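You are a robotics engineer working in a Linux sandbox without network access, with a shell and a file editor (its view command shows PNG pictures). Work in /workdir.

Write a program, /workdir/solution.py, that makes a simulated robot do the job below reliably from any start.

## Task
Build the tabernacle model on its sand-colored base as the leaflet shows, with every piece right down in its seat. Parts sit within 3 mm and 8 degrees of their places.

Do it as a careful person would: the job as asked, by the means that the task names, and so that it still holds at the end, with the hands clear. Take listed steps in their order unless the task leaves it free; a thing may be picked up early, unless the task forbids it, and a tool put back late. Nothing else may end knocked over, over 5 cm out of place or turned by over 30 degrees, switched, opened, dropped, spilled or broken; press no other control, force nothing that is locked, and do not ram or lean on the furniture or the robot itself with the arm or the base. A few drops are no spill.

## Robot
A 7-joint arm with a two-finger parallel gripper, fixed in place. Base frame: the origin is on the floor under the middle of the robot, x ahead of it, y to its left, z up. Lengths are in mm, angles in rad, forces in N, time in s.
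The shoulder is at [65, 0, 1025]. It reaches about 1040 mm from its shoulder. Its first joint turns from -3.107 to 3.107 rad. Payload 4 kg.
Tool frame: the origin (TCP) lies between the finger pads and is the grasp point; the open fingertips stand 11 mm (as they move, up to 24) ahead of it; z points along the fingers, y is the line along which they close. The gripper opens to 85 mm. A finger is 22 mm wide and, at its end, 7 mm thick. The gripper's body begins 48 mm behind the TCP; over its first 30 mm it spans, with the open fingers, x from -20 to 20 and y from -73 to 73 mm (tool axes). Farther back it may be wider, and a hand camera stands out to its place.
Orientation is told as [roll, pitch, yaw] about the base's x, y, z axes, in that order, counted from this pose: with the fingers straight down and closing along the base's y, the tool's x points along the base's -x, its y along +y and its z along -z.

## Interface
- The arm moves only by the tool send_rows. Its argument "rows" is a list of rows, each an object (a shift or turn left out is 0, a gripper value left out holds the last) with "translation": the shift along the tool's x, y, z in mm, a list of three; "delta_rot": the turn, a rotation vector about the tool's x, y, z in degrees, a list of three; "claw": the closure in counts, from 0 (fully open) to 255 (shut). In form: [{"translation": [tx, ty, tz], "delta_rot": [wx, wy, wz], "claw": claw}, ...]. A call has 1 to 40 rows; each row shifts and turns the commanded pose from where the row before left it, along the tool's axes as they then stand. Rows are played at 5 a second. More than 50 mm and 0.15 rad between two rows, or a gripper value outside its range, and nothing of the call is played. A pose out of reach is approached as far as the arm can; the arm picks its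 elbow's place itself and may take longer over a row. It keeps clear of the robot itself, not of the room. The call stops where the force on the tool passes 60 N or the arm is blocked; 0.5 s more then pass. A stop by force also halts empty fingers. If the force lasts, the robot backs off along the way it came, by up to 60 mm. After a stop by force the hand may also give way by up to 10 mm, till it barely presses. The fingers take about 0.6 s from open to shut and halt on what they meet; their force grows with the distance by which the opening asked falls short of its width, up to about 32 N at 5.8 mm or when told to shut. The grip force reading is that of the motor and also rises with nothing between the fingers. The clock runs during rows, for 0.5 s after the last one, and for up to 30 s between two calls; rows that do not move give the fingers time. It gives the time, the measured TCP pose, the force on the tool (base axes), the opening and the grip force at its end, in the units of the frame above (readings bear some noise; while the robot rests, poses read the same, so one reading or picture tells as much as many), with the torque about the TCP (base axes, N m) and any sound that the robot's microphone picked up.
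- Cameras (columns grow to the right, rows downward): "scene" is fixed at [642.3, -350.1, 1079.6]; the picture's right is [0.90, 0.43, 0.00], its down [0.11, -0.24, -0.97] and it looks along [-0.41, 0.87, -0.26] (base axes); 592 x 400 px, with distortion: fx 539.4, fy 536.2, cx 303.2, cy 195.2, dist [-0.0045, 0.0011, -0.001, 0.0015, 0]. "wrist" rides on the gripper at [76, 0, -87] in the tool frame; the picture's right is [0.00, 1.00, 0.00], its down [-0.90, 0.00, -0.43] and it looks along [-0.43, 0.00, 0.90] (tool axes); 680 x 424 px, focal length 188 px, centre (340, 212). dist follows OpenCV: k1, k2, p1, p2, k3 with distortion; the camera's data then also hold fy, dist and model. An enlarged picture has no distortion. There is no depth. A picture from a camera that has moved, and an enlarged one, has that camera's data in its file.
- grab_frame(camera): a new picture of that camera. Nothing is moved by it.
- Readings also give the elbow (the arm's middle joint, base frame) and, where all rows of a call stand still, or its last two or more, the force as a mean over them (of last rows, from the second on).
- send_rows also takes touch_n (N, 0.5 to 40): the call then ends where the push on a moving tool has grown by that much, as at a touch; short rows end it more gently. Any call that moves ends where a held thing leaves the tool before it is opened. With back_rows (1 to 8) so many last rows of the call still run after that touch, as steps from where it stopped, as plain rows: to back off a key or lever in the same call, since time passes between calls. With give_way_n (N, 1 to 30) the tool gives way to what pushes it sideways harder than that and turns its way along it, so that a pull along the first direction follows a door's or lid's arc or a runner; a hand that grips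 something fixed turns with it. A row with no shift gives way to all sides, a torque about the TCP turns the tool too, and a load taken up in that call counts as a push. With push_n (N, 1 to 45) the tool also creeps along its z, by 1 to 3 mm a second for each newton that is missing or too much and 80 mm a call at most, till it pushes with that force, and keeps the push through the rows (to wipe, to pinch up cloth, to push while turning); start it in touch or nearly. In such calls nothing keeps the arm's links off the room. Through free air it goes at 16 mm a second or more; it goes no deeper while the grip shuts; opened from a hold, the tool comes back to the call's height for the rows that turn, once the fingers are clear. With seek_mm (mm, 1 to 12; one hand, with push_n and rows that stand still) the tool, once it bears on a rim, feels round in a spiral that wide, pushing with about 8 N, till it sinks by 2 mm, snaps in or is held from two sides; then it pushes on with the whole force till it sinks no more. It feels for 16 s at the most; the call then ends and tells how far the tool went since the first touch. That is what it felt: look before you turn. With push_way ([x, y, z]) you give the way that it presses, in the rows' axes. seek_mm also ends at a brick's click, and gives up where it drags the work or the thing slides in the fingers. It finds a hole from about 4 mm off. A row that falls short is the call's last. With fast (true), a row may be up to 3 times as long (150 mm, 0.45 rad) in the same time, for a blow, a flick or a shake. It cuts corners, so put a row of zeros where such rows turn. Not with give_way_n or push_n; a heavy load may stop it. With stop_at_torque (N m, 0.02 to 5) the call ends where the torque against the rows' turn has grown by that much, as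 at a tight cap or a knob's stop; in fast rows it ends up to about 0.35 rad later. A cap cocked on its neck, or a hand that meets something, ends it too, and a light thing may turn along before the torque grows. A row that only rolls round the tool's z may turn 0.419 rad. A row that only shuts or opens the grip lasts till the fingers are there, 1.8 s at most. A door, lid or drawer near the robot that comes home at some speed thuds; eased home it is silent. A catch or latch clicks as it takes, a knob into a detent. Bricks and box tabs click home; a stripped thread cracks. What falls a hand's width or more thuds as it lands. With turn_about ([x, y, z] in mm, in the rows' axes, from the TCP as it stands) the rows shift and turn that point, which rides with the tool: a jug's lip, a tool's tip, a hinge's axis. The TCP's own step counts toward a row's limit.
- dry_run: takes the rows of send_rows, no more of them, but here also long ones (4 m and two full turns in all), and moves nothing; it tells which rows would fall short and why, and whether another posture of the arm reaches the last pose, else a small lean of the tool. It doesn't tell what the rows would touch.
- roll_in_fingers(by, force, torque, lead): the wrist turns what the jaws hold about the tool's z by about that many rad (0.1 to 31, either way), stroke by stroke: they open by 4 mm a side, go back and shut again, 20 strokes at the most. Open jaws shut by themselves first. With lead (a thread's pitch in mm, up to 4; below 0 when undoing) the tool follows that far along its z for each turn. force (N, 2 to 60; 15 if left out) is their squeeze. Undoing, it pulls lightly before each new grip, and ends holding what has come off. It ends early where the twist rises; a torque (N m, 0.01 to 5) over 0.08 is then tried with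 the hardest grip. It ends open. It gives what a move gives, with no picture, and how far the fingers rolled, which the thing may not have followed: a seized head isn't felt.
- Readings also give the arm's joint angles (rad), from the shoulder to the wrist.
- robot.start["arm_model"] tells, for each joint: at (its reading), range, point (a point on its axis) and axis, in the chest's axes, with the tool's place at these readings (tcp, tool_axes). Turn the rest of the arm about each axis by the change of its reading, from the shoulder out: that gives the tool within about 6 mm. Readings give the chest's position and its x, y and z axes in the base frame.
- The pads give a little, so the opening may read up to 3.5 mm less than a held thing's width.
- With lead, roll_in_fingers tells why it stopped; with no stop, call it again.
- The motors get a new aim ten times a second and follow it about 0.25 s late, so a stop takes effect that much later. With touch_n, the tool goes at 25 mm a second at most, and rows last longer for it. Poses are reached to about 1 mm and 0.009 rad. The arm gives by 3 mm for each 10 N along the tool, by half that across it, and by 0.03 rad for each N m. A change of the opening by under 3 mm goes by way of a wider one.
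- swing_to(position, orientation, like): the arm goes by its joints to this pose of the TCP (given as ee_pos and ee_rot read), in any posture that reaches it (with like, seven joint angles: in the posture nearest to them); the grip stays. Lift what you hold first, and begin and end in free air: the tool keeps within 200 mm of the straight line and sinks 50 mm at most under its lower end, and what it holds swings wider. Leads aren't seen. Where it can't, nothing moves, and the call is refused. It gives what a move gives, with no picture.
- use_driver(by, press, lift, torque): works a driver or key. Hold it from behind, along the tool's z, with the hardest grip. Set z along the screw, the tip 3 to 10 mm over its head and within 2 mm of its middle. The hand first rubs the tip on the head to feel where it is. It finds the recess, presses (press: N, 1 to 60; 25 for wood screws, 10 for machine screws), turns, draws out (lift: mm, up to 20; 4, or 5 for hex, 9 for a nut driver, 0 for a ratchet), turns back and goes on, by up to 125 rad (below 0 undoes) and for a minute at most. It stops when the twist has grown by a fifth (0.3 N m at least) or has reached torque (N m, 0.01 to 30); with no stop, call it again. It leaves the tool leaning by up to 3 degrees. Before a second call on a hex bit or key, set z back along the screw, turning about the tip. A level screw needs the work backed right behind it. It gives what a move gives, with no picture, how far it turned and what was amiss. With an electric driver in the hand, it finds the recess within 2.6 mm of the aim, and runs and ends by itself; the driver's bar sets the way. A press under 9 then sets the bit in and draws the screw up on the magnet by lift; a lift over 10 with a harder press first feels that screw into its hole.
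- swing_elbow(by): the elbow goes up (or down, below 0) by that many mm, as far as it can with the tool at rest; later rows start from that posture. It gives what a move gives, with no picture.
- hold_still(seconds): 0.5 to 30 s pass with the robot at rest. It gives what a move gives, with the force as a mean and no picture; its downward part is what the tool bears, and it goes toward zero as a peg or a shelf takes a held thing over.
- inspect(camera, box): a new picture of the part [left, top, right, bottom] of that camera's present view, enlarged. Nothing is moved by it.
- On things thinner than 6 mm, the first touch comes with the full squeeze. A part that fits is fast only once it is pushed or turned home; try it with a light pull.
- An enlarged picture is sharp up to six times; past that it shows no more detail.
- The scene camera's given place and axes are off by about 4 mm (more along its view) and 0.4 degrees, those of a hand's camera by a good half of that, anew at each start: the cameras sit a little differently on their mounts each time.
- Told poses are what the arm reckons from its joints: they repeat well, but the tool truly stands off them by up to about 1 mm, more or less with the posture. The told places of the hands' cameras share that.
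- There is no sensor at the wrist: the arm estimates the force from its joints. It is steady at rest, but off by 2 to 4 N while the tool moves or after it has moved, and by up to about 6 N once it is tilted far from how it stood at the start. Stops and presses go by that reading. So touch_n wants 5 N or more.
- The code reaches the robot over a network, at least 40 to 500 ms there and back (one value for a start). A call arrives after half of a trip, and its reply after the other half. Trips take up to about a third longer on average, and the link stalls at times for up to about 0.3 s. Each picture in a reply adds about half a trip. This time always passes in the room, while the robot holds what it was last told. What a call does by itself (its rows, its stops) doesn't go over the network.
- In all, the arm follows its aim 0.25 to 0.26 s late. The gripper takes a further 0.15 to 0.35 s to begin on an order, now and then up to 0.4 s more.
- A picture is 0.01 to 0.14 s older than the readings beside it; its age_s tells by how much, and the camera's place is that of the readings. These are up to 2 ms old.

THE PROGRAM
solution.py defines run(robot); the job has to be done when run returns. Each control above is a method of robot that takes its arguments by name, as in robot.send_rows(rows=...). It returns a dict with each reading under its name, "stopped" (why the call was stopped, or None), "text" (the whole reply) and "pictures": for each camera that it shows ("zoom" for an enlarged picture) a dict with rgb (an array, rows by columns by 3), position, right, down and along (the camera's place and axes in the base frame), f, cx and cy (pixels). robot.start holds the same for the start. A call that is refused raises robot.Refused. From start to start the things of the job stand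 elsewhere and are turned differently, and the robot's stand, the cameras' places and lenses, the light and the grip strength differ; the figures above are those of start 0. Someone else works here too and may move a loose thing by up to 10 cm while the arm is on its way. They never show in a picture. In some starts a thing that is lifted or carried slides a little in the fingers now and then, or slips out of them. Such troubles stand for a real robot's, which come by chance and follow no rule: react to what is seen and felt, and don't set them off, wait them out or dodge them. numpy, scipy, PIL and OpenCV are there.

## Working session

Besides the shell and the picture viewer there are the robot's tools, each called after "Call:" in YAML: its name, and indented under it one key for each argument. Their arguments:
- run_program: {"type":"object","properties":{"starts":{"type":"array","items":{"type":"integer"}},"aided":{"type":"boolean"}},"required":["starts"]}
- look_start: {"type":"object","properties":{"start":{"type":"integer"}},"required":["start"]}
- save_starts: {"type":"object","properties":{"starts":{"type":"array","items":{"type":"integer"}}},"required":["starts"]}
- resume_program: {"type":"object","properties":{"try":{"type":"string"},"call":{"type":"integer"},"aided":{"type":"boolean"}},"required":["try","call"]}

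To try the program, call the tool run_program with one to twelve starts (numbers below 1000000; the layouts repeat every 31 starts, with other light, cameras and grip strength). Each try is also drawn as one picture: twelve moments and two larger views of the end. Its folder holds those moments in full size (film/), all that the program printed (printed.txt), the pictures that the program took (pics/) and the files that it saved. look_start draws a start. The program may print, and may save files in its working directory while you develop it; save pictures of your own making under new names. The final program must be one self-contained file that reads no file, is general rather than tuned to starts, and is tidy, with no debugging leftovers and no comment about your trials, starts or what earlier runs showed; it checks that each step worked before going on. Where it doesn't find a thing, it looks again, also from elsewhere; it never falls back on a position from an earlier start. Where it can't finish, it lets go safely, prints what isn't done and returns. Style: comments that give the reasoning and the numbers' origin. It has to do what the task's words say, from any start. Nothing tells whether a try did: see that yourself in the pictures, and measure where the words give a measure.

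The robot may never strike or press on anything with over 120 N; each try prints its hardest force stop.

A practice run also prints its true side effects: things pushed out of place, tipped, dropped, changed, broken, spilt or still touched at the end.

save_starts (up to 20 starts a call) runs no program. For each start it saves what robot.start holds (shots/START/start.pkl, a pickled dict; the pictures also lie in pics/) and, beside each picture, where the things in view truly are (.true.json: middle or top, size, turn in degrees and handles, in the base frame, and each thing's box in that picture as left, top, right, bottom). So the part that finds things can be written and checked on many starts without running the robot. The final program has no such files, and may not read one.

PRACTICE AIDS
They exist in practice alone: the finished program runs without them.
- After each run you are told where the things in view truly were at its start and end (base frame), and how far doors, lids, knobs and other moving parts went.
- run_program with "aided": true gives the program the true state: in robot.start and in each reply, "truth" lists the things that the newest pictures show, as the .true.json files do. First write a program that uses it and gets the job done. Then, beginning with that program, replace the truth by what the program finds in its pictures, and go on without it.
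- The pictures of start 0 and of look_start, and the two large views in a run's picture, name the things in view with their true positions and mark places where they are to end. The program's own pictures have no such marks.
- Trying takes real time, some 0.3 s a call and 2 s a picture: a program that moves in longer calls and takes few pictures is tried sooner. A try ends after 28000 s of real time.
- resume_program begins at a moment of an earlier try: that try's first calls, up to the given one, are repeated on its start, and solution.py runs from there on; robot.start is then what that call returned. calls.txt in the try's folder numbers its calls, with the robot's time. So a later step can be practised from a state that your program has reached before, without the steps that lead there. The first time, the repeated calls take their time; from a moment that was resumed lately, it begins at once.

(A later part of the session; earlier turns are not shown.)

```bash
cd /workdir; cat src/c_vision.py
```

```text
# --------------------------------------------------------------------------------------------------------- seeing

# Colours are told by a = ln(red / green) and b = ln(green / blue), which shade leaves alone. Each rule gives how far
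# a pixel lies inside that colour's region, once the colour cast is taken out so that the table top reads TABLE_HUE.
TABLE_HUE = np.array([-0.125, 0.04])
COLOURS = {
    'table': lambda a, b: 0.085 - np.hypot(a - TABLE_HUE[0], 0.8 * (b - TABLE_HUE[1])),
    'sand': lambda a, b: 0.11 - np.hypot(a - 0.16, 0.9 * (b - 0.28)),
    'gold': lambda a, b: np.minimum(b - a - 0.26, b - 0.42) / 2,
    'copper': lambda a, b: np.minimum(np.minimum(a - 0.26, 0.8 * a + b - 0.64), 1.5 * a + 0.22 - b) / 1.5,
    'purple': lambda a, b: np.minimum(a - 0.05, -b - 0.28) / 1.5,
    'blue': lambda a, b: np.minimum(-a - 0.08, -b - 0.36) / 1.5,
    'water': lambda a, b: np.minimum(-a - 0.27, 0.15 - abs(b + 0.25)),
}


@dataclass
class Lens:
    """What is learnt about a camera: how it really sits on its mount, and how it shows the table top."""
    mount: np.ndarray = field(default_factory=pose)
    cast: np.ndarray = field(default_factory=lambda: np.zeros(2))
    brightness: float = 120.0


def camera_of(picture):
    axes = np.column_stack([picture[k] for k in ('right', 'down', 'along')])
    return pose(picture['position'], Rotation.from_matrix(axes).as_matrix())


@dataclass
class View:
    """A picture, the pose of its camera (x right, y down, z ahead), and the hand as it stood."""
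    rgb: np.ndarray
    f: float
    centre: np.ndarray
    told: np.ndarray
    lens: Lens
    tool: np.ndarray
    width: float            # the gripper's opening
    masks: dict = field(default_factory=dict)

    @classmethod
    def of(cls, picture, lens, tool, width):
        rgb = cv2.GaussianBlur(np.asarray(picture['rgb'], np.float32), (0, 0), 0.7)
        centre = np.array([picture['cx'], picture['cy']]) - 0.5
        return cls(rgb, picture['f'], centre, camera_of(picture), lens, tool, width)

    @property
    def camera(self):
        return self.told @ self.lens.mount

    @property
    def hand(self):
        return [(fingers(round(self.width)), self.tool)]

    def pixels(self, points):
        local = apply(inverse(self.camera), points)
        return self.centre + self.f * local[..., :2] / np.maximum(local[..., 2:], 1)

    def scale(self, point):
        """Pixels to the mm at this point."""
        return self.f / max(apply(inverse(self.camera), point)[2], 1)

    def at_height(self, pixels, z):
        rays = (np.asarray(pixels) - self.centre) / self.f @ self.camera[:3, :2].T + self.camera[:3, 2]
        return self.camera[:3, 3] + rays * (z - self.camera[2, 3]) / np.minimum(rays[..., 2:], -1e-3)

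    def shows(self, pixels, margin=0):
        return np.all((pixels >= margin) & (pixels <= np.array(self.rgb.shape[1::-1]) - 1 - margin), axis=-1)

    def patch(self, point, radius, scale):
        """The part of the picture round a point, at no more than `scale` pixels to the mm."""
        k = min(1.0, scale / self.scale(point))
        rgb = cv2.resize(self.rgb, None, fx=k, fy=k, interpolation=cv2.INTER_AREA)
        corners = (self.pixels(point + np.array(list(both(radius, radius, radius))) * 0.8) + 0.5) * k - 0.5
        size = np.array(rgb.shape[1::-1])
        low = np.clip(corners.min(axis=0), 0, size - 4).astype(int)
        high = np.clip(corners.max(axis=0), low + 4, size).astype(int)
        return replace(self, rgb=rgb[low[1]:high[1], low[0]:high[0]], f=self.f * k,
                       centre=(self.centre + 0.5) * k - 0.5 - low, masks={})

    def hues(self):
        log = np.log(cv2.GaussianBlur(self.rgb, (0, 0), 0.6) + 5)
        return log[..., 0] - log[..., 1], log[..., 1] - log[..., 2]

    def colour(self, name):
        """For each pixel, from 0 to 1, whether it has this colour."""
        inside = COLOURS[name](*[hue - np.float32(cast) for hue, cast in zip(self.hues, self.lens.cast)])
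        return np.clip(0.5 + inside / 0.06, 0, 1) * (self.rgb.max(axis=2) > 22)

    def likely(self, name):
        """As colour, but anything in deep shade, where hues fail, may have it too unless it is the table."""
        shade = np.clip((0.7 - self.rgb.max(axis=2) / self.lens.brightness) / 0.15, 0, 1) * (1 - self.colour('table'))
        return np.maximum(self.colour(name), 0.6 * shade)

    def near(self, name):
        if name not in self.masks:
            self.masks[name] = grown(self.likely(name), 3)
        return self.masks[name]

    def tones(self):
        """Brightness and two hues, weighted so that a step of like size is equally telling in each."""
        r, g, b = cv2.split(np.log(self.rgb + 25))
        return cv2.merge([(r + g + b) / 3, 1.5 * (r - g), g - b])

    def draw(self, things, plain=False):
        """The mask of these (shape, pose) pairs; with plain, of the parts that show their main colour."""
        mask = np.zeros(self.rgb.shape[:2], np.uint8)
        to_camera = inverse(self.camera)
        for shape, T in things:
            C = to_camera @ T
            upside_seen = inverse(C)[2, 3] > shape.high[2]
            for solid in sorted(shape.solids, key=lambda s: s.plain != upside_seen):
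                local = apply(C, solid.corners)
                if local[:, 2].max() > 5:
                    uv = self.centre + self.f * local[:, :2] / np.maximum(local[:, 2:], 5)
                    hull = cv2.convexHull(np.clip(uv * 8, -1e5, 1e5).astype(np.int32))
                    cv2.fillConvexPoly(mask, hull, int(solid.plain or not plain), cv2.LINE_8, 3)
        return mask

    def edges(self, shape, T, others=()):
        """Points and directions of the shape's edges that this picture should show, and which are creases."""
        eye = self.camera[:3, 3]
        index = shape.edges_seen_from(apply(inverse(T), eye))
        points = apply(T, shape.points[index])
        keep = self.shows(self.pixels(points), 3)
        if shape is BASE:       # it lies under all else, and its rims fade close to other things and in their shade
            lit = grown(self.rgb.max(axis=2), 3) > 0.55 * self.lens.brightness
            clear = lit * (1 - grown(self.draw([*self.hand, *others]), round(0.8 * self.scale(T[:3, 3]))))
            keep &= sample(clear, self.pixels(points)[None])[0] > 0
        else:
            for other, place in [*self.hand, *others]:
                back = inverse(place)
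                keep[keep] = ~other.hides(apply(back, points[keep]), apply(back, eye))
        return shape.points[index[keep]], shape.tangents[index[keep]], shape.dark[index[keep]]


def sample(image, pixels):
    pixels = np.asarray(pixels, np.float32)
    return cv2.remap(image, pixels[..., 0], pixels[..., 1], cv2.INTER_LINEAR, borderMode=cv2.BORDER_REPLICATE)


def grown(mask, pixels):
    return cv2.dilate(mask, cv2.getStructuringElement(cv2.MORPH_ELLIPSE, (2 * pixels + 1,) * 2))


def across(view, points, tangents):
    """The pixels of edge points; the direction in the picture that is to the edge's left, seen from above; and how
    much each point counts, which is little on an edge that runs along the line of sight."""
    uv = view.pixels(points)
    along = unit(view.pixels(points + 0.2 * tangents) - uv)
    return uv, along[..., ::-1] * (1, -1), norm(np.cross(unit(points - view.camera[:3, 3]), tangents), axis=-1)


def edge_strength(view, colour, pixels, normals, dark):
    """From 0 to 1, how clearly the picture has an edge of a thing of this colour across these normals.

    Where `dark`, the edge is a crease: the base's shaded side, or a groove in a wall.
    """
    step = sample(view.tones, pixels + normals) - sample(view.tones, pixels - normals)
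    if colour == 'sand':        # always warmer on the left; at the rims brightness says nothing, as they may glare
        size = np.maximum(np.where(dark, step[..., 0], step[..., 1] + step[..., 2]), 0)
        return size / (size + 0.12)
    size = norm(step, axis=-1)
    if dark.any():
        left, middle, right = (sample(view.tones, pixels + side * normals)[..., 0] for side in (-2.5, 0, 2.5))
        size = np.where(dark, 2 * np.maximum((left + right) / 2 - 0.3 * abs(left - right) - middle, 0), size)
    return size / (size + 0.15) * (0.15 + 0.85 * sample(view.near(colour), pixels))


@dataclass
class Fit:
    pose: np.ndarray
    support: float = 0.0    # the share of the expected edge points that the picture bears out
    count: int = 0          # how many were expected


class Trace:
    """The places in one picture where a shape's edges are found, within `reach` mm of where a pose puts them."""

    def __init__(self, view, shape, T, edges, reach):
        self.view, (self.points, tangents, dark) = view, edges
        scale = view.scale(apply(T, shape.middle))
        uv, self.normals, self.counts = across(view, apply(T, self.points), tangents @ T[:3, :3].T)
        sweep = max(reach * scale, 2)
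        steps = np.arange(-np.ceil(sweep) - 1, np.ceil(sweep) + 1.1, 0.5)
        strength = edge_strength(view, shape.colour, uv[:, None] + steps[:, None] * self.normals[:, None],
                                 self.normals[:, None], dark[:, None])
        before, here, after = strength[:, :-2], strength[:, 1:-1], strength[:, 2:]
        peaks = here * ((here >= before) & (here > after))
        best = np.arange(len(uv)), (peaks * np.exp(-0.5 * (steps[1:-1] / sweep) ** 2)).argmax(axis=1)
        curve = np.minimum(before[best] - 2 * here[best] + after[best], -1e-6)
        offset = steps[1:-1][best[1]] + np.clip(0.25 * (before[best] - after[best]) / curve, -0.3, 0.3)
        self.found, self.trust = uv + offset[:, None] * self.normals, np.clip((peaks[best] - 0.2) / 0.3, 0, 1)
        self.outlier, self.noise = 0.35 * sweep / scale, max(0.4, 0.8 / scale)

    def misses(self, T, frame):
        """How far each point is off in mm, how that changes with the six moves in `frame`, and its weight."""
        view, points = self.view, apply(T, self.points)
        local = apply(inverse(view.camera), points)
        miss = ((self.found - view.pixels(points)) * self.normals).sum(axis=1) * local[:, 2] / view.f
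        pull = np.c_[self.normals, -(self.normals * local[:, :2]).sum(axis=1) / local[:, 2]]
        pull = pull @ view.camera[:3, :3].T @ frame[:3, :3]
        # Neighbouring points err together, so each counts as if good to 0.5 mm only.
        weight = self.counts * self.trust / (1 + (miss / self.outlier) ** 2) / 0.5 ** 2
        return miss, np.c_[pull, np.cross(apply(inverse(frame), points), pull)], weight

    def borne_out(self, T):
        return self.trust * np.exp(-0.5 * (self.misses(T, T)[0] / self.noise) ** 2)


def refine(views, shape, T, slack, others=(), frame=None, reaches=(2, 1.3, 0.9, 0.7), expected=None, drift=0.3):
    """Moves a shape until its edges lie on those of the pictures.

    slack is how far it may be off the expected pose (one sigma): three shifts in mm and three turns in degrees, along
    the axes of `frame` (by default those of the room, through the shape's origin). Edges are sought within each of
    the reaches (mm) in turn. The arm's reckoning errs with its posture, so each picture after the first may be
    shifted as a whole, by about `drift` mm.
    """
    expected = T if expected is None else expected
    frame = pose(expected[:3, 3]) if frame is None else frame
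    stiffness = np.diag(np.r_[slack[:3], rad(slack[3:]), 1e-3, 1e-3, [drift] * 2 * (len(views) - 1)] ** -2.0)
    drifts = np.zeros((len(views), 2))

    def seen_in(k):
        return shifted(T, views[k].camera[:3, :2] @ drifts[k])

    for turn, reach in enumerate(reaches):
        if turn % 2 == 0:
            edges = [view.edges(shape, T, others) for view in views]
        traces = {k: Trace(view, shape, seen_in(k), edges[k], reach)
                  for k, view in enumerate(views) if len(edges[k][0]) >= 12}
        if not traces:
            return Fit(T)
        for _ in range(4):
            moved = inverse(frame) @ T @ inverse(expected) @ frame
            matrix, pull = stiffness, -stiffness @ np.r_[moved[:3, 3], cv2.Rodrigues(moved[:3, :3])[0][:, 0], *drifts]
            for k, trace in traces.items():
                miss, rates, weight = trace.misses(seen_in(k), frame)
                rates = np.c_[rates, np.kron(np.eye(len(views))[k], trace.normals)]
                matrix, pull = matrix + rates.T * weight @ rates, pull + rates.T * weight @ miss
            step = np.linalg.solve(matrix, pull)
            T, drifts = frame @ pose(step[:3], step[3:6]) @ inverse(frame) @ T, drifts + step[6:].reshape(-1, 2)
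    borne_out = np.concatenate([trace.borne_out(seen_in(k)) for k, trace in traces.items()])
    return Fit(T, np.average(borne_out, weights=np.concatenate([t.counts for t in traces.values()])), len(borne_out))


def slide_search(view, shape, seeds, reach, others=(), detail=1.3):
    """Slides each seed pose level, by up to `reach`, to where its outline best covers the shape's colour.

    The score is an intersection over union within 4 mm of the outline; parts of another colour (bread, water, the
    altars' tops) count where the picture shows neither the main colour nor the table. Gives (score, pose), best first.
    """
    middle = apply(seeds[0], shape.middle)
    patch = view.patch(middle, 1.15 * shape.radius + 1.3 * reach + 8, detail)
    scale = patch.scale(middle)
    pad = round(reach * scale)
    seen = 1 - grown(patch.draw([*patch.hand, *others]), 1)
    main = patch.colour(shape.colour)
    masks = 1, main, patch.likely(shape.colour), (1 - main) * (1 - patch.colour('table'))
    seen, main, likely, other = (np.pad(np.float32(seen * mask), pad) for mask in masks)
    results = []
    for T in seeds:
        whole, plain = patch.draw([(shape, T)]), patch.draw([(shape, T)], plain=True)
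        if whole.sum() < 12:
            continue
        near = grown(whole, max(2, round(4 * scale)))
        u, v, w, h = cv2.boundingRect(near)
        right, trim, stray, area = (
            cv2.matchTemplate(a[v:v + h + 2 * pad, u:u + w + 2 * pad], np.float32(b[v:v + h, u:u + w]), cv2.TM_CCORR)
            for a, b in ((likely, plain), (other, whole - plain), (main, near - whole), (seen, whole)))
        _, score, _, at = cv2.minMaxLoc((right + trim) / np.maximum(area + stray, 0.5 * whole.sum()))
        middle = apply(T, shape.middle)
        by = patch.at_height(patch.pixels(middle) + np.array(at) - pad, middle[2]) - middle if pad else np.zeros(3)
        results.append((score, shifted(T, by)))
    return sorted(results, key=lambda r: -r[0])


def overlap(views, shape, T, others=()):
    scores = [score for view in views for score, _ in slide_search(view, shape, [T], 0, others, detail=3)]
    return max(0.0, np.mean(scores or 0))


def edge_search(view, shape, poses, others=()):
    """Scores poses that lie near the first by the edges under them, coarsely. Gives the scores."""
< truncated lines 289-339 >
... of it.
    """
    def hiding(place):
        return [*others, *[(shape, place @ P) for shape, P in riders]]

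    if reach:
        shifts = np.arange(-reach, reach + 1, 1.5)
        poses = nudges(T, T, (0, shifts), (1, shifts), (5, np.arange(-2, 3) * reach / 12))
        T = poses[edge_search(view, BASE, poses, hiding(T)).argmax()]
    return refine([view], BASE, T, slack, hiding(T), reaches=BASE_REACHES)


def calibrate(sightings, lens):
    """Finds how the camera sits on its mount from views of the base, which has to come out at one level place in all.

    sightings are (view, pose of the base as fitted in it). Gives the base's pose and the worst disagreement in mm.
    """
    marks = np.array(list(both(120, 50, 0)))[::2]
    seen = [(view.told, apply(inverse(view.camera) @ T, marks)) for view, T in sightings]
    first = sightings[0][1]

    def unpack(x):
        return pose(x[:3], x[3:6]), pose(first[:3, 3] + x[6:9], Z * (heading(first) + x[9]))

    def misses(x):
        mount, base = unpack(x)
        return np.array([apply(told @ mount, local) - apply(base, marks) for told, local in seen])

    # The arm's poses are good to about 0.5 mm; the mount is stated as good to about 2.5 mm and 0.25 degrees.
    x = least_squares(lambda x: np.r_[misses(x).ravel() / (0.5 * np.sqrt(len(marks))), x[:3] / 2.5, x[3:6] / rad(0.25)],
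                      np.zeros(10), x_scale=[1, 1, 1, .005, .005, .005, 1, 1, 1, .005]).x
    lens.mount, base = unpack(x)
    return base, norm(misses(x).mean(axis=1), axis=1).max()


def register(view, base):
    """Corrects a fixed camera's pose so that it shows the base where that is known to be; tells whether it does."""
    facing = pose(base[:3, 3], view.camera[:3, :3])
    shifts = np.arange(-22.0, 23)       # three times what 4 mm and 0.4 degrees come to at a metre
    poses = nudges(base, facing, (0, shifts), (1, shifts))
    fit = refine([view], BASE, poses[edge_search(view, BASE, poses).argmax()], (5, 5, 6, 0.4, 0.4, 0.4), (), facing,
                 BASE_REACHES)
    view.lens.mount = inverse(view.told) @ base @ inverse(fit.pose) @ view.camera
    return fit.support > 0.35


def learn_cast(view, lens):
    """Takes the colour cast from the table top, the only large blue-green thing."""
    a, b = view.hues
    table = (a < -0.03) & (a > -0.25) & (abs(b - TABLE_HUE[1]) < 0.12) & (view.rgb[..., 1] > 60)
    if table.sum() > 3000:
        lens.cast = np.array([np.median(a[table]), np.median(b[table])]) - TABLE_HUE
        lens.brightness = np.median(view.rgb[..., 1][table])


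def find_spots(view, cue, height, others=()):
    """Places, taken to be at this height, of things that the known things don't account for.

    The cue is a colour, or 'island' for anything of a piece's size that has bare table all round it. Each place comes
    with its distance from bare table, which is long for the floor and for the leaflet's pictures.
    """
    scale = view.f / (view.camera[2, 3] - height)
    table = np.float32(view.colour('table'))
    unknown = 1 - grown(view.draw([*view.hand, *others]), max(1, round(3 * scale)))
    if cue == 'island':
        _, _, stats, middles = cv2.connectedComponentsWithStats(np.uint8(table < 0.5))
        pixels = middles[(stats[:, 4] > 150 * scale ** 2) & (stats[:, 4] < 7000 * scale ** 2)]
    else:
        dense = cv2.GaussianBlur(np.float32(view.colour(cue) * unknown), (0, 0), 6 * scale)
        pixels = np.argwhere((dense == grown(dense, round(14 * scale))) & (dense > 0.07))[:, ::-1]
    inland = cv2.distanceTransform(np.uint8(cv2.blur(table, (5, 5)) < 0.7), cv2.DIST_L2, 3) / scale
    return [(view.at_height((u, v), height), inland[v, u]) for u, v in np.rint(pixels).astype(int)
            if unknown[v, u] and inland[v, u] < 110]


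def rating(views, shape, fit, others):
    """From 0 to 1, how well a fit's edges and outline together agree with the pictures."""
    weight = 0.5 if shape.pitch else 1      # a wall's end faces mirror the room and seldom look golden
    return fit.support ** (1.5 - weight) * overlap(views, shape, fit.pose, others) ** weight


STANDING_SLACK = (2, 2, 0.3, 0.3, 0.3, 6)


def match(view, shape, seeds, reach, others=(), slack=STANDING_SLACK):
    """The best fit of a shape near the seed poses: its rating and its pose."""
    best = 0.0, seeds[0]
    starts = [T for score, T in slide_search(view, shape, seeds, reach, others)[:3] if score > 0.4]
    pitch = shape.pitch if tilt_of(seeds[0]) < 10 else 0
    if pitch and starts:            # an outline seen edge on tells little about the place along the length
        along = apply(inverse(starts[0]), seeds[0][:3, 3])[0]
        starts = [starts[0] @ pose(X * (along + x)) for x in np.arange(-reach, reach + 1, pitch / 3)]
    for T in starts:
        fit = refine([view], shape, T, slack, others, reaches=(3, 2, 1.3, 0.9, 0.7, 0.7))
        doubt = 0.004 * norm((fit.pose - seeds[0])[:2, 3]) if pitch else 0
        best = max(best, (rating([view], shape, fit, others) - doubt, fit.pose), key=lambda r: r[0])
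    return best


def upright_poses(kind, place):
    return [pose(place, Z * rad(yaw)) for yaw in (np.arange(0, 360 / kind.turns, 10) if kind.turns else [0])]


def simplest_fit(views, shape, expected, frame, accounts, others):
    """The best of several accounts of where a piece is. One camera tells distance poorly, so each has to earn its freedom.

    An account is (handicap, slack as for refine, nudges to search, how many of the best of those to refine).
    """
    best, top = None, -1
    for handicap, slack, axes, tries in accounts:
        if top > 0.92 - handicap:       # no picture rates higher
            break
        poses = nudges(expected, frame, *axes)
        ends = np.array([apply(T, shape.corners[[0, -1]]).ravel() for T in poses])
        starts = [0]
        for i in np.argsort(-sum(edge_search(view, shape, poses, others) for view in views))[:60]:
            if len(starts) < tries and norm(ends[starts] - ends[i], axis=1).min() > 3:
                starts.append(i)
        for i in starts:
            fit = refine(views, shape, poses[i], slack, others, frame, (2, 1.4, 1, 0.7, 0.6, 0.6), expected, drift=1)
            score = fit.support * np.sqrt(overlap(views, shape, fit.pose, others)) - handicap
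            if score > top:
                best, top = fit, score
    return best


def fit_held(views, shape, grip, others=()):
    """Where a piece sits in the fingers, starting from `grip`, its pose in the tool's frame. Gives a Fit in that frame.

    It sits as it did; or its weight has slid it down; or it has also turned on the pads, and shifted along them.
    """
    tool = views[0].tool
    pads = pose(apply(tool, Z * (fingertips(views[0].width) - 8)), Z * np.arctan2(-tool[0, 1], tool[1, 1]))
    slides = (2, np.arange(-21, 7, 1.5))
    knocks = [slides, (0, np.arange(-4.5, 5, 1.5)), (4, np.arange(-15, 16, 2.5))]
    accounts = [(0, (0.12, 0.3, 0.25, 0.2, 0.15, 0.3), [], 1),
                (0.02, (0.12, 0.3, 3, 0.2, 0.15, 0.3), [slides], 3),
                (0.05, (0.6, 0.4, 2.5, 0.3, 2, 0.3), knocks, 6)]
    fit = simplest_fit(views, shape, tool @ grip, pads, accounts, others)
    return replace(fit, pose=inverse(tool) @ fit.pose)


def fit_seated(view, shape, goal, others=()):
    """Where a piece is that should be at its goal: right down; or down but leaning; or caught higher up and askew."""
    leans = [(3, (-6, -3, 0, 3, 6)), (4, (-6, -3, 0, 3, 6))]
    askew = [(2, np.arange(2, 15, 2)), (3, np.arange(-15, 16, 5)), (4, np.arange(-15, 16, 5))]
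    return simplest_fit([view], shape, goal, goal,
                        [(0, (0.3, 0.3, 0.15, 0.5, 0.5, 1), [], 1), (0.04, (0.2, 0.2, 0.15, 3, 3, 1), leans, 3),
                         (0.12, (0.6, 0.6, 4, 5, 5, 2), askew, 6)], others)


def is_gone(view, shape, T, others):
    """Whether the picture shows mostly bare table or base where a piece should be."""
    area = view.draw([(shape, T)]) * (1 - view.draw([*view.hand, *others])) > 0
    return area.sum() > 30 and np.maximum(view.colour('table'), view.colour('sand'))[area].mean() > 0.55


def evidence(views, colour, points, others):
    """From -1 to 1, how far the pictures agree that a thing of this colour, not one of the others, is at each point."""
    votes = []
    for view in views:
        bare = np.maximum(view.colour('table'), view.colour('sand'))
        vote = np.where(view.draw([*view.hand, *others]), 0.3, np.maximum(view.likely(colour), 0.2) - 1.2 * bare)
        uv = view.pixels(points)
        votes.append(np.where(view.shows(uv), sample(np.float32(vote), uv), 0.3))
    return (np.min(votes, axis=0) + np.mean(votes, axis=0)) / 2


def likely_poses(views, shape, spot, table_z, others, walkers=3000):
    """Poses near a spot, any way up, that put a shape where the pictures have its colour; the best first.

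    Many poses start at random and climb by chance steps, through a volume of evidence that is less and less blurred.
    """
    cell, half = 2.0, round(shape.radius / 2 + 22)
    origin = np.array([*spot[:2] - half * cell, table_z - 3 * cell])
    grid = origin + cell * np.moveaxis(np.indices((2 * half, 2 * half, 64)), 0, -1)
    volume = evidence(views, shape.colour, grid.reshape(-1, 64, 3), others).reshape(grid.shape[:3])
    volume[grid[..., 2] < table_z - 1] = -1
    seeds = grid[volume > 0.5]
    if len(seeds) < 20:
        return []
    chance = np.random.default_rng(0)
    surface = chance.dirichlet(np.full(3, 0.5), 2000)[:, None] @ chance.choice(shape.points, (2000, 3))
    surface = surface[np.min([s.depth(surface[:, 0]) for s in shape.solids], axis=0) < 0, 0]
    marks = np.r_[chance.choice(surface, 40), chance.choice(shape.points, 60)] - shape.middle
    places, turns = chance.choice(seeds, walkers), Rotation.random(walkers, chance).as_matrix()

    def rate(field, places, turns):
        cells = np.rint((marks @ turns.transpose(0, 2, 1) + places[:, None] - origin) / cell).astype(int)
        return field.ravel()[np.ravel_multi_index(np.moveaxis(cells, -1, 0), field.shape, 'clip')].mean(axis=1)

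    for blur in (5, 2.5, 1):
        field = gaussian_filter(volume, blur / cell)
        scores = rate(field, places, turns)
        for _ in range(40):
            stride = blur * chance.exponential(size=(walkers, 1))
            tried = (places + stride * chance.normal(size=(walkers, 3)) / 2,
                     Rotation.from_rotvec(stride * chance.normal(size=(walkers, 3)) / shape.radius).as_matrix() @ turns)
            new = rate(field, *tried)
            better = new > scores
            places[better], turns[better], scores[better] = tried[0][better], tried[1][better], new[better]
    return [pose(places[i], turns[i]) @ pose(-shape.middle) for i in np.argsort(-scores)[:walkers // 3]]


def levelled(kind, T, limit):
    """T turned about the piece's middle onto the underside that is within `limit` degrees of level, if there is one."""
    downs = [like[:3, :3] @ down for down, _ in kind.undersides for like in kind.likenesses(T)]
    turn = turn_onto(min(downs, key=lambda down: down[2]), -Z)
    return turned_about(apply(T, kind.shape.middle), turn) @ T if norm(turn) < rad(limit) else None


def spun_level(kind, T):
    """For a round piece, the likeness whose y is level."""
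    if kind.turns or abs(T[2, 2]) > 0.999:
        return T
    return T @ pose(turn=Z * np.arctan2(-T[2, 1], -T[2, 0]))


def fit_anyhow(views, kind, spot, table_z, others):
    """The best account of a piece near a spot, any way up: its rating, its pose, and the shape that shows of it."""
    def fitted(shape, T, slack, handicap):
        frame = pose(apply(T, shape.middle))
        fit = refine(views, shape, T, slack, others, frame, (4, 3, 2, 1.4, 1, 0.7), drift=0.7)
        return np.sqrt(fit.support) * overlap(views, shape, fit.pose, others) - handicap, fit.pose, shape

    def over_table(T):
        return lowest([(kind.shape, T)]) - table_z

    starts = []
    for T in likely_poses(views, kind.shape, spot, table_z, others):
        if len(starts) < 30 and all(
                norm(apply(T, kind.shape.middle) - apply(S, kind.shape.middle)) > 6 or
                norm(turn_between(S, kind.nearest_likeness(T, S))) > rad(20) for S in starts):
            starts.append(T)
    # A piece mostly comes to lie flat; one that leans on something has to be borne out better.
    accounts = sorted((fitted(kind.shape, T, (4, 4, 4, 10, 10, 10), 0.04) for T in starts), key=lambda a: -a[0])
    for _, T, _ in accounts[:6]:
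        accounts.append(fitted(kind.shape, T, (4, 4, 4, 10, 10, 10), 0.04))
        T = levelled(kind, spun_level(kind, accounts[-1][1]), 8)
        if T is not None and over_table(T) < 3:     # nothing else that it could lie on is so low
            accounts.append(fitted(kind.shape, shifted(T, -Z * over_table(T)), (3, 3, 0.1, 0.1, 0.1, 6), -0.02))
        elif T is not None:
            shapes = [kind.shape, kind.seated] if tilt_of(T) < 1 else [kind.shape]
            accounts += [fitted(shape, T, (3, 3, 3, 0.1, 0.1, 6), 0) for shape in shapes]
    score, T, shape = max(accounts, key=lambda a: a[0], default=(0, pose(), kind.shape))
    return score, shifted(spun_level(kind, T), Z * max(0, -over_table(T))), shape


@dataclass
class Table:
    z: float
    rim: np.ndarray                 # the four lines round its top, as far as that was seen
    clutter: np.ndarray = None      # points on whatever else stands on it; their heights are guessed

    def inset(self, points):
        """How far points lie from its edge."""
        return -(points[..., :2] @ self.rim[:, :2].T + self.rim[:, 2]).max(axis=-1)

    def cluttered(self, point):
        return (norm((self.clutter - point)[:, :2], axis=1) < 12).any()


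def map_table(view, known, table_z):
    """Maps the table from a wide picture. The broader an unknown thing on it, the taller it is taken to be."""
    cell = 8.0
    ground = view.at_height(view.centre, table_z) + \
        cell * np.dstack([*np.meshgrid(*[np.arange(-90, 91)] * 2), np.zeros((181, 181))])
    uv = view.pixels(ground)
    bare = (sample(np.float32(view.colour('table')), uv) > 0.3) & view.shows(uv)
    explained = sample(np.float32(grown(view.draw([*view.hand, *known]), 10)), uv) > 0
    solid = cv2.morphologyEx(np.uint8(bare), cv2.MORPH_OPEN, np.ones((4, 4), np.uint8))
    if solid.sum() < 100:
        raise Trouble("the table isn't in sight")
    on_top = np.concatenate([ground[solid > 0], *[apply(T, shape.corners) for shape, T in known]])
    table = Table(table_z, ConvexHull(cv2.boxPoints(cv2.minAreaRect(np.float32(on_top[:, :2])))).equations)
    taken = (table.inset(ground) > 2 * cell) & view.shows(uv) & ~bare & ~explained
    taken = cv2.morphologyEx(np.uint8(taken), cv2.MORPH_OPEN, np.ones((2, 2), np.uint8))
    height = 45 + 1.5 * cell * cv2.distanceTransform(taken, cv2.DIST_L2, 3)
    table.clutter = np.concatenate([(ground + share * height[..., None] * Z)[taken > 0] for share in (0.4, 0.7, 1)])
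    return table
```

```bash
cd /workdir; sed -n 285,342p src/c_vision.py; cat src/d_arm.py
```

```text
def edge_search(view, shape, poses, others=()):
    """Scores poses that lie near the first by the edges under them, coarsely. Gives the scores."""
    middle = apply(poses[0], shape.middle)
    patch = view.patch(middle, shape.radius + 40, 1.5)
    points, tangents, dark = patch.edges(shape, poses[0], others)
    if len(points) < 12:
        return np.zeros(len(poses))
    pick = np.linspace(0, len(points) - 1, min(len(points), 240)).astype(int)
    poses = np.array(poses)
    turned = poses[:, :3, :3].transpose(0, 2, 1)
    uv, normals, counts = across(patch, points[pick] @ turned + poses[:, None, :3, 3], tangents[pick] @ turned)
    return np.average(edge_strength(patch, shape.colour, uv, normals, dark[pick]) * patch.shows(uv), 1, counts)


def nudges(T, frame, *axes):
    """T moved by every combination of (axis, values): axes 0 to 2 shift in mm, 3 to 5 turn in degrees. T comes first."""
    poses = [T]
    for values in itertools.product(*[values for _, values in axes]):
        move = np.zeros(6)
        move[[axis for axis, _ in axes]] = values
        poses.append(frame @ pose(move[:3], rad(move[3:])) @ inverse(frame) @ T)
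    return poses


def spot_base(view, table_z, others=()):
    """Seeks the base anywhere in a wide picture, in a map of the table's plane. Gives (score, pose) pairs."""
    cell, half = 3.0, 380
    origin = np.r_[view.at_height(view.centre, table_z)[:2].clip(-600, 600) - half * cell, table_z + BASE_HEIGHT]
    ground = origin + cell * np.dstack([*np.meshgrid(*[np.arange(2 * half)] * 2), np.zeros((2 * half,) * 2)])
    uv = view.pixels(ground)
    seen = view.shows(uv) * sample(np.float32(1 - grown(view.draw([*view.hand, *others]), 3)), uv)
    sand, table = (np.float32(sample(np.float32(view.colour(c)), uv) * seen) for c in ('sand', 'table'))
    if sand.sum() < 300:
        return []
    results = []
    for yaw in rad(np.arange(0, 180, 4)):
        local = cell * np.dstack(np.meshgrid(*[np.arange(-66, 67)] * 2)) @ pose(turn=Z * yaw)[:2, :2]
        out = (abs(local) - (165, 62.5)).max(axis=2)
        inside, around = (np.float32(m / m.sum()) for m in (out < 0, (out > 3) & (out < 20)))
        score = cv2.matchTemplate(sand - table, inside, cv2.TM_CCORR) + \
            cv2.matchTemplate(table - sand, around, cv2.TM_CCORR)
        _, top, _, at = cv2.minMaxLoc(score)
        results.append((top, pose(origin + cell * np.array([at[0] + 66, at[1] + 66, 0]), Z * yaw)))
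    return sorted(results, key=lambda r: -r[0])


BASE_REACHES = (3, 2.2, 1.5, 1, 0.7, 0.6)


def fit_base(view, T, reach, slack, riders=(), others=()):
    """Fits the base's rims and outline, from a pose that may be `reach` mm off.

    riders are the pieces on it, as (shape, pose in its frame); they and the others hide parts of it.
    """
    def hiding(place):
        return [*others, *[(shape, place @ P) for shape, P in riders]]

# -------------------------------------------------------------------------------------------------------- the arm

# From the arm's model: the shoulder's place, the two links, and the way from the wrist's centre to the TCP.
SHOULDER = np.array([60.0, 0, 1025])
UPPER_ARM, FOREARM, WRIST_BACK = 420.8, 314.3, 309.5
REACH = 727             # of the wrist's centre; 8 mm short of a straight elbow
NEAREST = 290           # of the wrist's centre; the elbow's stop keeps it 230 mm from the shoulder
TOUCH = 7               # N; the force reading is off by up to 4 N in motion


def pointing(yaw, tilt=0.0):
    """The tool pointing down. A tilt above zero turns it about the closing line so that the camera rises."""
    return pose(turn=Z * yaw) @ pose(turn=Y * tilt) @ DOWN


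def azimuth(point):
    return np.arctan2(point[1] - SHOULDER[1], point[0] - SHOULDER[0])


def slant_of(tool):
    return 180 - tilt_of(tool)


def wrist_centre(tool):
    """From the shoulder."""
    return apply(tool, -WRIST_BACK * Z) - SHOULDER


def within_reach(T, pivot):
    """The tool pose, leant about a point of the tool just as far as it takes for the arm to reach it."""
    if norm(wrist_centre(T)) <= REACH:
        return T
    point = apply(T, pivot)
    to_wrist, to_shoulder = apply(T, -WRIST_BACK * Z) - point, SHOULDER - point
    a, b = norm(to_wrist), norm(to_shoulder)
    excess = np.arccos(np.clip(to_wrist @ to_shoulder / (a * b), -1, 1)) - \
        np.arccos(np.clip((a * a + b * b - REACH ** 2) / (2 * a * b), -1, 1))
    return turned_about(point, unit(np.cross(to_wrist, to_shoulder)) * excess) @ T


def wrist_bend(T):
    """The angle between forearm and tool at this tool pose, with the elbow up."""
    wrist = wrist_centre(T)
    corner = np.arccos(np.clip((FOREARM ** 2 + wrist @ wrist - UPPER_ARM ** 2) / (2 * FOREARM * norm(wrist)), -1, 1))
    forearm = apply(pose(turn=unit(np.cross(Z, wrist)) * corner), unit(wrist))
    return np.arccos(np.clip(forearm @ T[:3, 2], -1, 1))


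def split(T):
    """A tool pose's lean from the vertical, as a rotation vector, and the yaw that is left."""
    lean = turn_onto(-Z, T[:3, 2])
    return lean, heading(pose(turn=-lean) @ T @ DOWN)


def last_joint(T):
    """The last joint's angle if the tool were stood upright where it is."""
    return wrapped(np.pi + split(T)[1] - azimuth(T[:3, 3]))


def turning(A, B):
    """How the tool turns from pose A to pose B without taking the last joint through its stop.

    Gives its attitude as a function of the share of the way, the change of yaw, and the change of lean.
    """
    (lean_a, yaw_a), (lean_b, yaw_b) = split(A), split(B)
    turn = wrapped(azimuth(B[:3, 3]) - azimuth(A[:3, 3])) + last_joint(B) - last_joint(A)
    if norm((B - A)[:3, 3]) < 100 and abs(wrapped(turn)) < 0.3:
        turn = wrapped(turn)
    return lambda s: pose(turn=(1 - s) * lean_a + s * lean_b) @ pointing(yaw_a + s * turn), turn, norm(lean_b - lean_a)


def path(A, B, pivot, step):
    """Tool poses from A to B, on which the pivot goes round the shoulder."""
    attitude, turn, lean = turning(A, B)
    a, b = apply(A, pivot) - SHOULDER, apply(B, pivot) - SHOULDER
    start, swing = np.arctan2(a[1], a[0]), wrapped(np.arctan2(b[1], b[0]) - np.arctan2(a[1], a[0]))
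    count = int(np.ceil(max((norm(b - a) + norm(pivot) * lean) / step, np.hypot(turn, lean) / 0.125, 1e-6)))
    poses = []
    for s in np.arange(1, count + 1) / count:
        radius, angle = (1 - s) * norm(a[:2]) + s * norm(b[:2]), start + s * swing
        point = SHOULDER + (radius * np.cos(angle), radius * np.sin(angle), (1 - s) * a[2] + s * b[2])
        poses.append(within_reach(pose(point) @ attitude(s) @ pose(-pivot), pivot))
    return poses


def rows_between(A, B):
    """Rows from one pose to the next: one, or more where it would pass a row's limits of 50 mm and 0.15 rad."""
    turn, shift = turn_between(A, B), apply(inverse(A), B[:3, 3])
    count = int(max(norm(shift) / 49, norm(turn) / 0.145)) + 1
    return [{'translation': (shift @ pose(turn=turn * i / count)[:3, :3] / count).tolist(),
             'delta_rot': np.degrees(turn / count).tolist()} for i in range(count)]


def claw(width):
    return int(round(np.clip(255 * (1 - width / 85), 0, 255)))


class Linkage:
    """The arm's joints, for rehearsing a move. The arm follows rows with the least turning of its joints."""

    def __init__(self, start):
        model, chest = start['arm_model'], pose(start['chest position'], np.transpose(start['chest axes']))
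        self.at, self.limits = np.array(model['at']), np.transpose(model['range'])
        self.points, self.axes = apply(chest, model['point']), unit(np.array(model['axis'])) @ chest[:3, :3].T
        self.tool = chest @ pose(model['tcp'], Rotation.from_matrix(np.transpose(model['tool_axes'])).as_matrix())

    def follow(self, joints, target):
        """The joint angles that the arm comes to at a pose near by, in two Newton steps."""
        for _ in range(2):
            T, points, axes = pose(), [], []
            for point, axis, angle in zip(self.points, self.axes, joints - self.at):
                points.append(apply(T, point))
                axes.append(T[:3, :3] @ axis)
                T = T @ turned_about(point, axis * angle)
            T = T @ self.tool
            rates = np.r_[np.cross(axes, T[:3, 3] - points).T / WRIST_BACK, np.transpose(axes)]
            miss = np.r_[(target - T)[:3, 3] / WRIST_BACK, T[:3, :3] @ turn_between(T, target)]
            joints = np.clip(joints + rates.T @ np.linalg.solve(rates @ rates.T + 1e-4 * np.eye(6), miss), *self.limits)
        return joints

    def elbow_up(self, T):
        """The joint angles at a nearly upright tool pose with the upper arm untwisted."""
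        joints = np.array([azimuth(SHOULDER + wrist_centre(T)), 0.7, 0, 1.4, 0, 1, last_joint(T)])
        for _ in range(8):
            joints = self.follow(joints, T) * (1, 1, 0.3, 1, 1, 1, 1)
        return self.follow(joints, T)

    def manages(self, poses, pivot):
        """Whether the arm gets through these poses with no joint near its stop, and ends much as it began."""
        joints = self.elbow_up(poses[0])
        for A, B in zip(poses, poses[1:]):
            for T in path(A, B, pivot, 30):
                joints = self.follow(joints, T)
                if np.delete(abs(joints - self.limits), 3, axis=1).min() < 0.1:     # the elbow has REACH and NEAREST
                    return False
        return twist(joints) < 1.2


def twist(joints):
    """How far the forearm is rolled out of its usual posture; tilted moves leave it so, and lower the elbow."""
    return abs(joints[4]) if joints[5] > 0 else np.pi


class Arm:
    def __init__(self, robot):
        self.robot, self.linkage = robot, Linkage(robot.start)
        self.lenses = {'wrist': Lens(), 'scene': Lens()}
        self.reading = robot.start
        self.pivot = 20 * Z     # the point of the tool that moves straight: the fingertips, or the held piece's foot

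    @property
    def tool(self):
        return pose(self.reading['ee_pos'], Rotation.from_euler('xyz', self.reading['ee_rot']).as_matrix()) @ DOWN

    @property
    def width(self):
        return self.reading['gripper_width']

    @property
    def twist(self):
        return twist(self.reading['joint angles'])

    def call(self, control, **arguments):
        try:
            reply = getattr(self.robot, control)(**arguments)
        except self.robot.Refused as refusal:
            raise Trouble(f'{control} was refused: {refusal}') from refusal
        self.reading = {**self.reading, **reply}

    def send(self, rows, **options):
        """Plays the rows; tells whether they ran to their end."""
        for first in range(0, len(rows), 40):
            self.call('send_rows', rows=rows[first:first + 40], **options)
            if self.reading['stopped']:
                return False
        return True

    def reach(self, *targets, step=40, opening=None, settle=3, halts=True, **options):
        """Goes through the poses, from where the tool is measured to be; tells whether it came to the last.

        With halts it waits a row at each, so that the corner isn't cut.
        """
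        rows, last = [], self.tool
        for target in targets:
            for T in path(last, target, self.pivot, step):
                rows += rows_between(last, T)
                last = T
            rows += [{}] * halts
        rows += [{}] * (settle - halts)
        if opening is not None:
            rows[0]['claw'] = claw(opening)
        return self.send(rows, **options) and norm(self.tool[:3, 3] - last[:3, 3]) < 8

    def move(self, *targets, **options):
        if not self.reach(*targets, **options):
            raise Trouble(f"the arm didn't arrive ({self.reading['stopped'] or 'it fell short'})")

    def swing(self, target):
        """Goes by the joints, which finds a way round the robot's own body where rows don't, and ends elbow up."""
        target = within_reach(target, self.pivot)
        turn = Rotation.from_matrix((target @ DOWN)[:3, :3]).as_euler('xyz')
        self.call('swing_to', position=target[:3, 3].tolist(), orientation=turn.tolist(),
                  like=self.linkage.elbow_up(target).tolist())

    def wiggle(self):
        """Presses down lightly while going round in small circles, which frees a piece that sticks on a chamfer."""
        middle = shifted(self.tool, -1.8 * Z)       # the arm gives by 1.8 mm at 6 N
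        foot = apply(middle, self.pivot)
        self.reach(middle, *[shifted(turned_about(foot, Z * rad(0.7) * np.sin(2 * a)) @ middle,
                                     radius * np.array([np.cos(a), np.sin(a), 0]))
                             for radius in (0.7, 1.4) for a in np.arange(10) * np.pi / 5], middle, halts=False)

    def set_opening(self, width):
        self.send([{'claw': claw(width)}, {}, {}])

    def look(self, points=None, zoom=1.0, camera='wrist'):
        """A camera's picture, enlarged up to `zoom` times as long as it still shows all the points."""
        wide, lens = self.robot.start['pictures'][camera], self.lenses[camera]
        size = np.array(wide['rgb'].shape[1::-1])
        middle = size / 2
        if points is not None:
            told = self.tool @ CAMERA_ON_TOOL if camera == 'wrist' else camera_of(wide)
            local = apply(inverse(told @ lens.mount), np.reshape(points, (-1, 3)))
            uv = np.clip((wide['cx'], wide['cy']) + wide['f'] * local[:, :2] / np.maximum(local[:, 2:], 1), 0, size)
            zoom = max(1, min(zoom, *(size / (np.ptp(uv, axis=0) + 14))))
            middle = np.clip((uv.min(axis=0) + uv.max(axis=0)) / 2, size / zoom / 2, size - size / zoom / 2)
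        return self.enlarged(camera, middle - size / zoom / 2, middle + size / zoom / 2)

    def enlarged(self, camera, low, high):
        self.call('inspect', camera=camera, box=np.round([*low, *high]).astype(int).tolist())
        picture = self.reading['pictures']['zoom']
        tool = camera_of(picture) @ inverse(CAMERA_ON_TOOL) if camera == 'wrist' else self.tool
        return View.of(picture, self.lenses[camera], tool, self.width)

    def panorama(self):
        """All that the hand camera shows, twice as sharp: its four quarters enlarged and joined."""
        half = np.array(self.robot.start['pictures']['wrist']['rgb'].shape[1::-1]) // 2
        views = [[self.enlarged('wrist', half * (i, j), half * (i + 1, j + 1)) for i in (0, 1)] for j in (0, 1)]
        return replace(views[0][0], rgb=np.vstack([np.hstack([view.rgb for view in row]) for row in views]))


def viewpoint(point, distance, around=180, tilt=0):
    """The tool pose that shows a point in the clear middle of the picture, 6 degrees off the tool's axis.

    With around = 180 degrees the camera is on the side away from the robot, and the last joint in mid range. Close to
    the robot the view is taken steeper and from farther off.
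    """
    turn = pointing(azimuth(point) - rad(around), rad(tilt))
    sight = np.array([-np.sin(rad(6)), 0, np.cos(rad(6))])
    T = pose(point) @ turn @ pose(-CAMERA_ON_TOOL[:3, 3] - distance * sight)
    return T if norm(wrist_centre(T)) > NEAREST else viewpoint(point, distance + 8, around, 0.85 * tilt)


def overhead(T):
    """The view straight down on a thing, in which the arm is at ease and clear of everything."""
    return viewpoint(T[:3, 3], 380)
```

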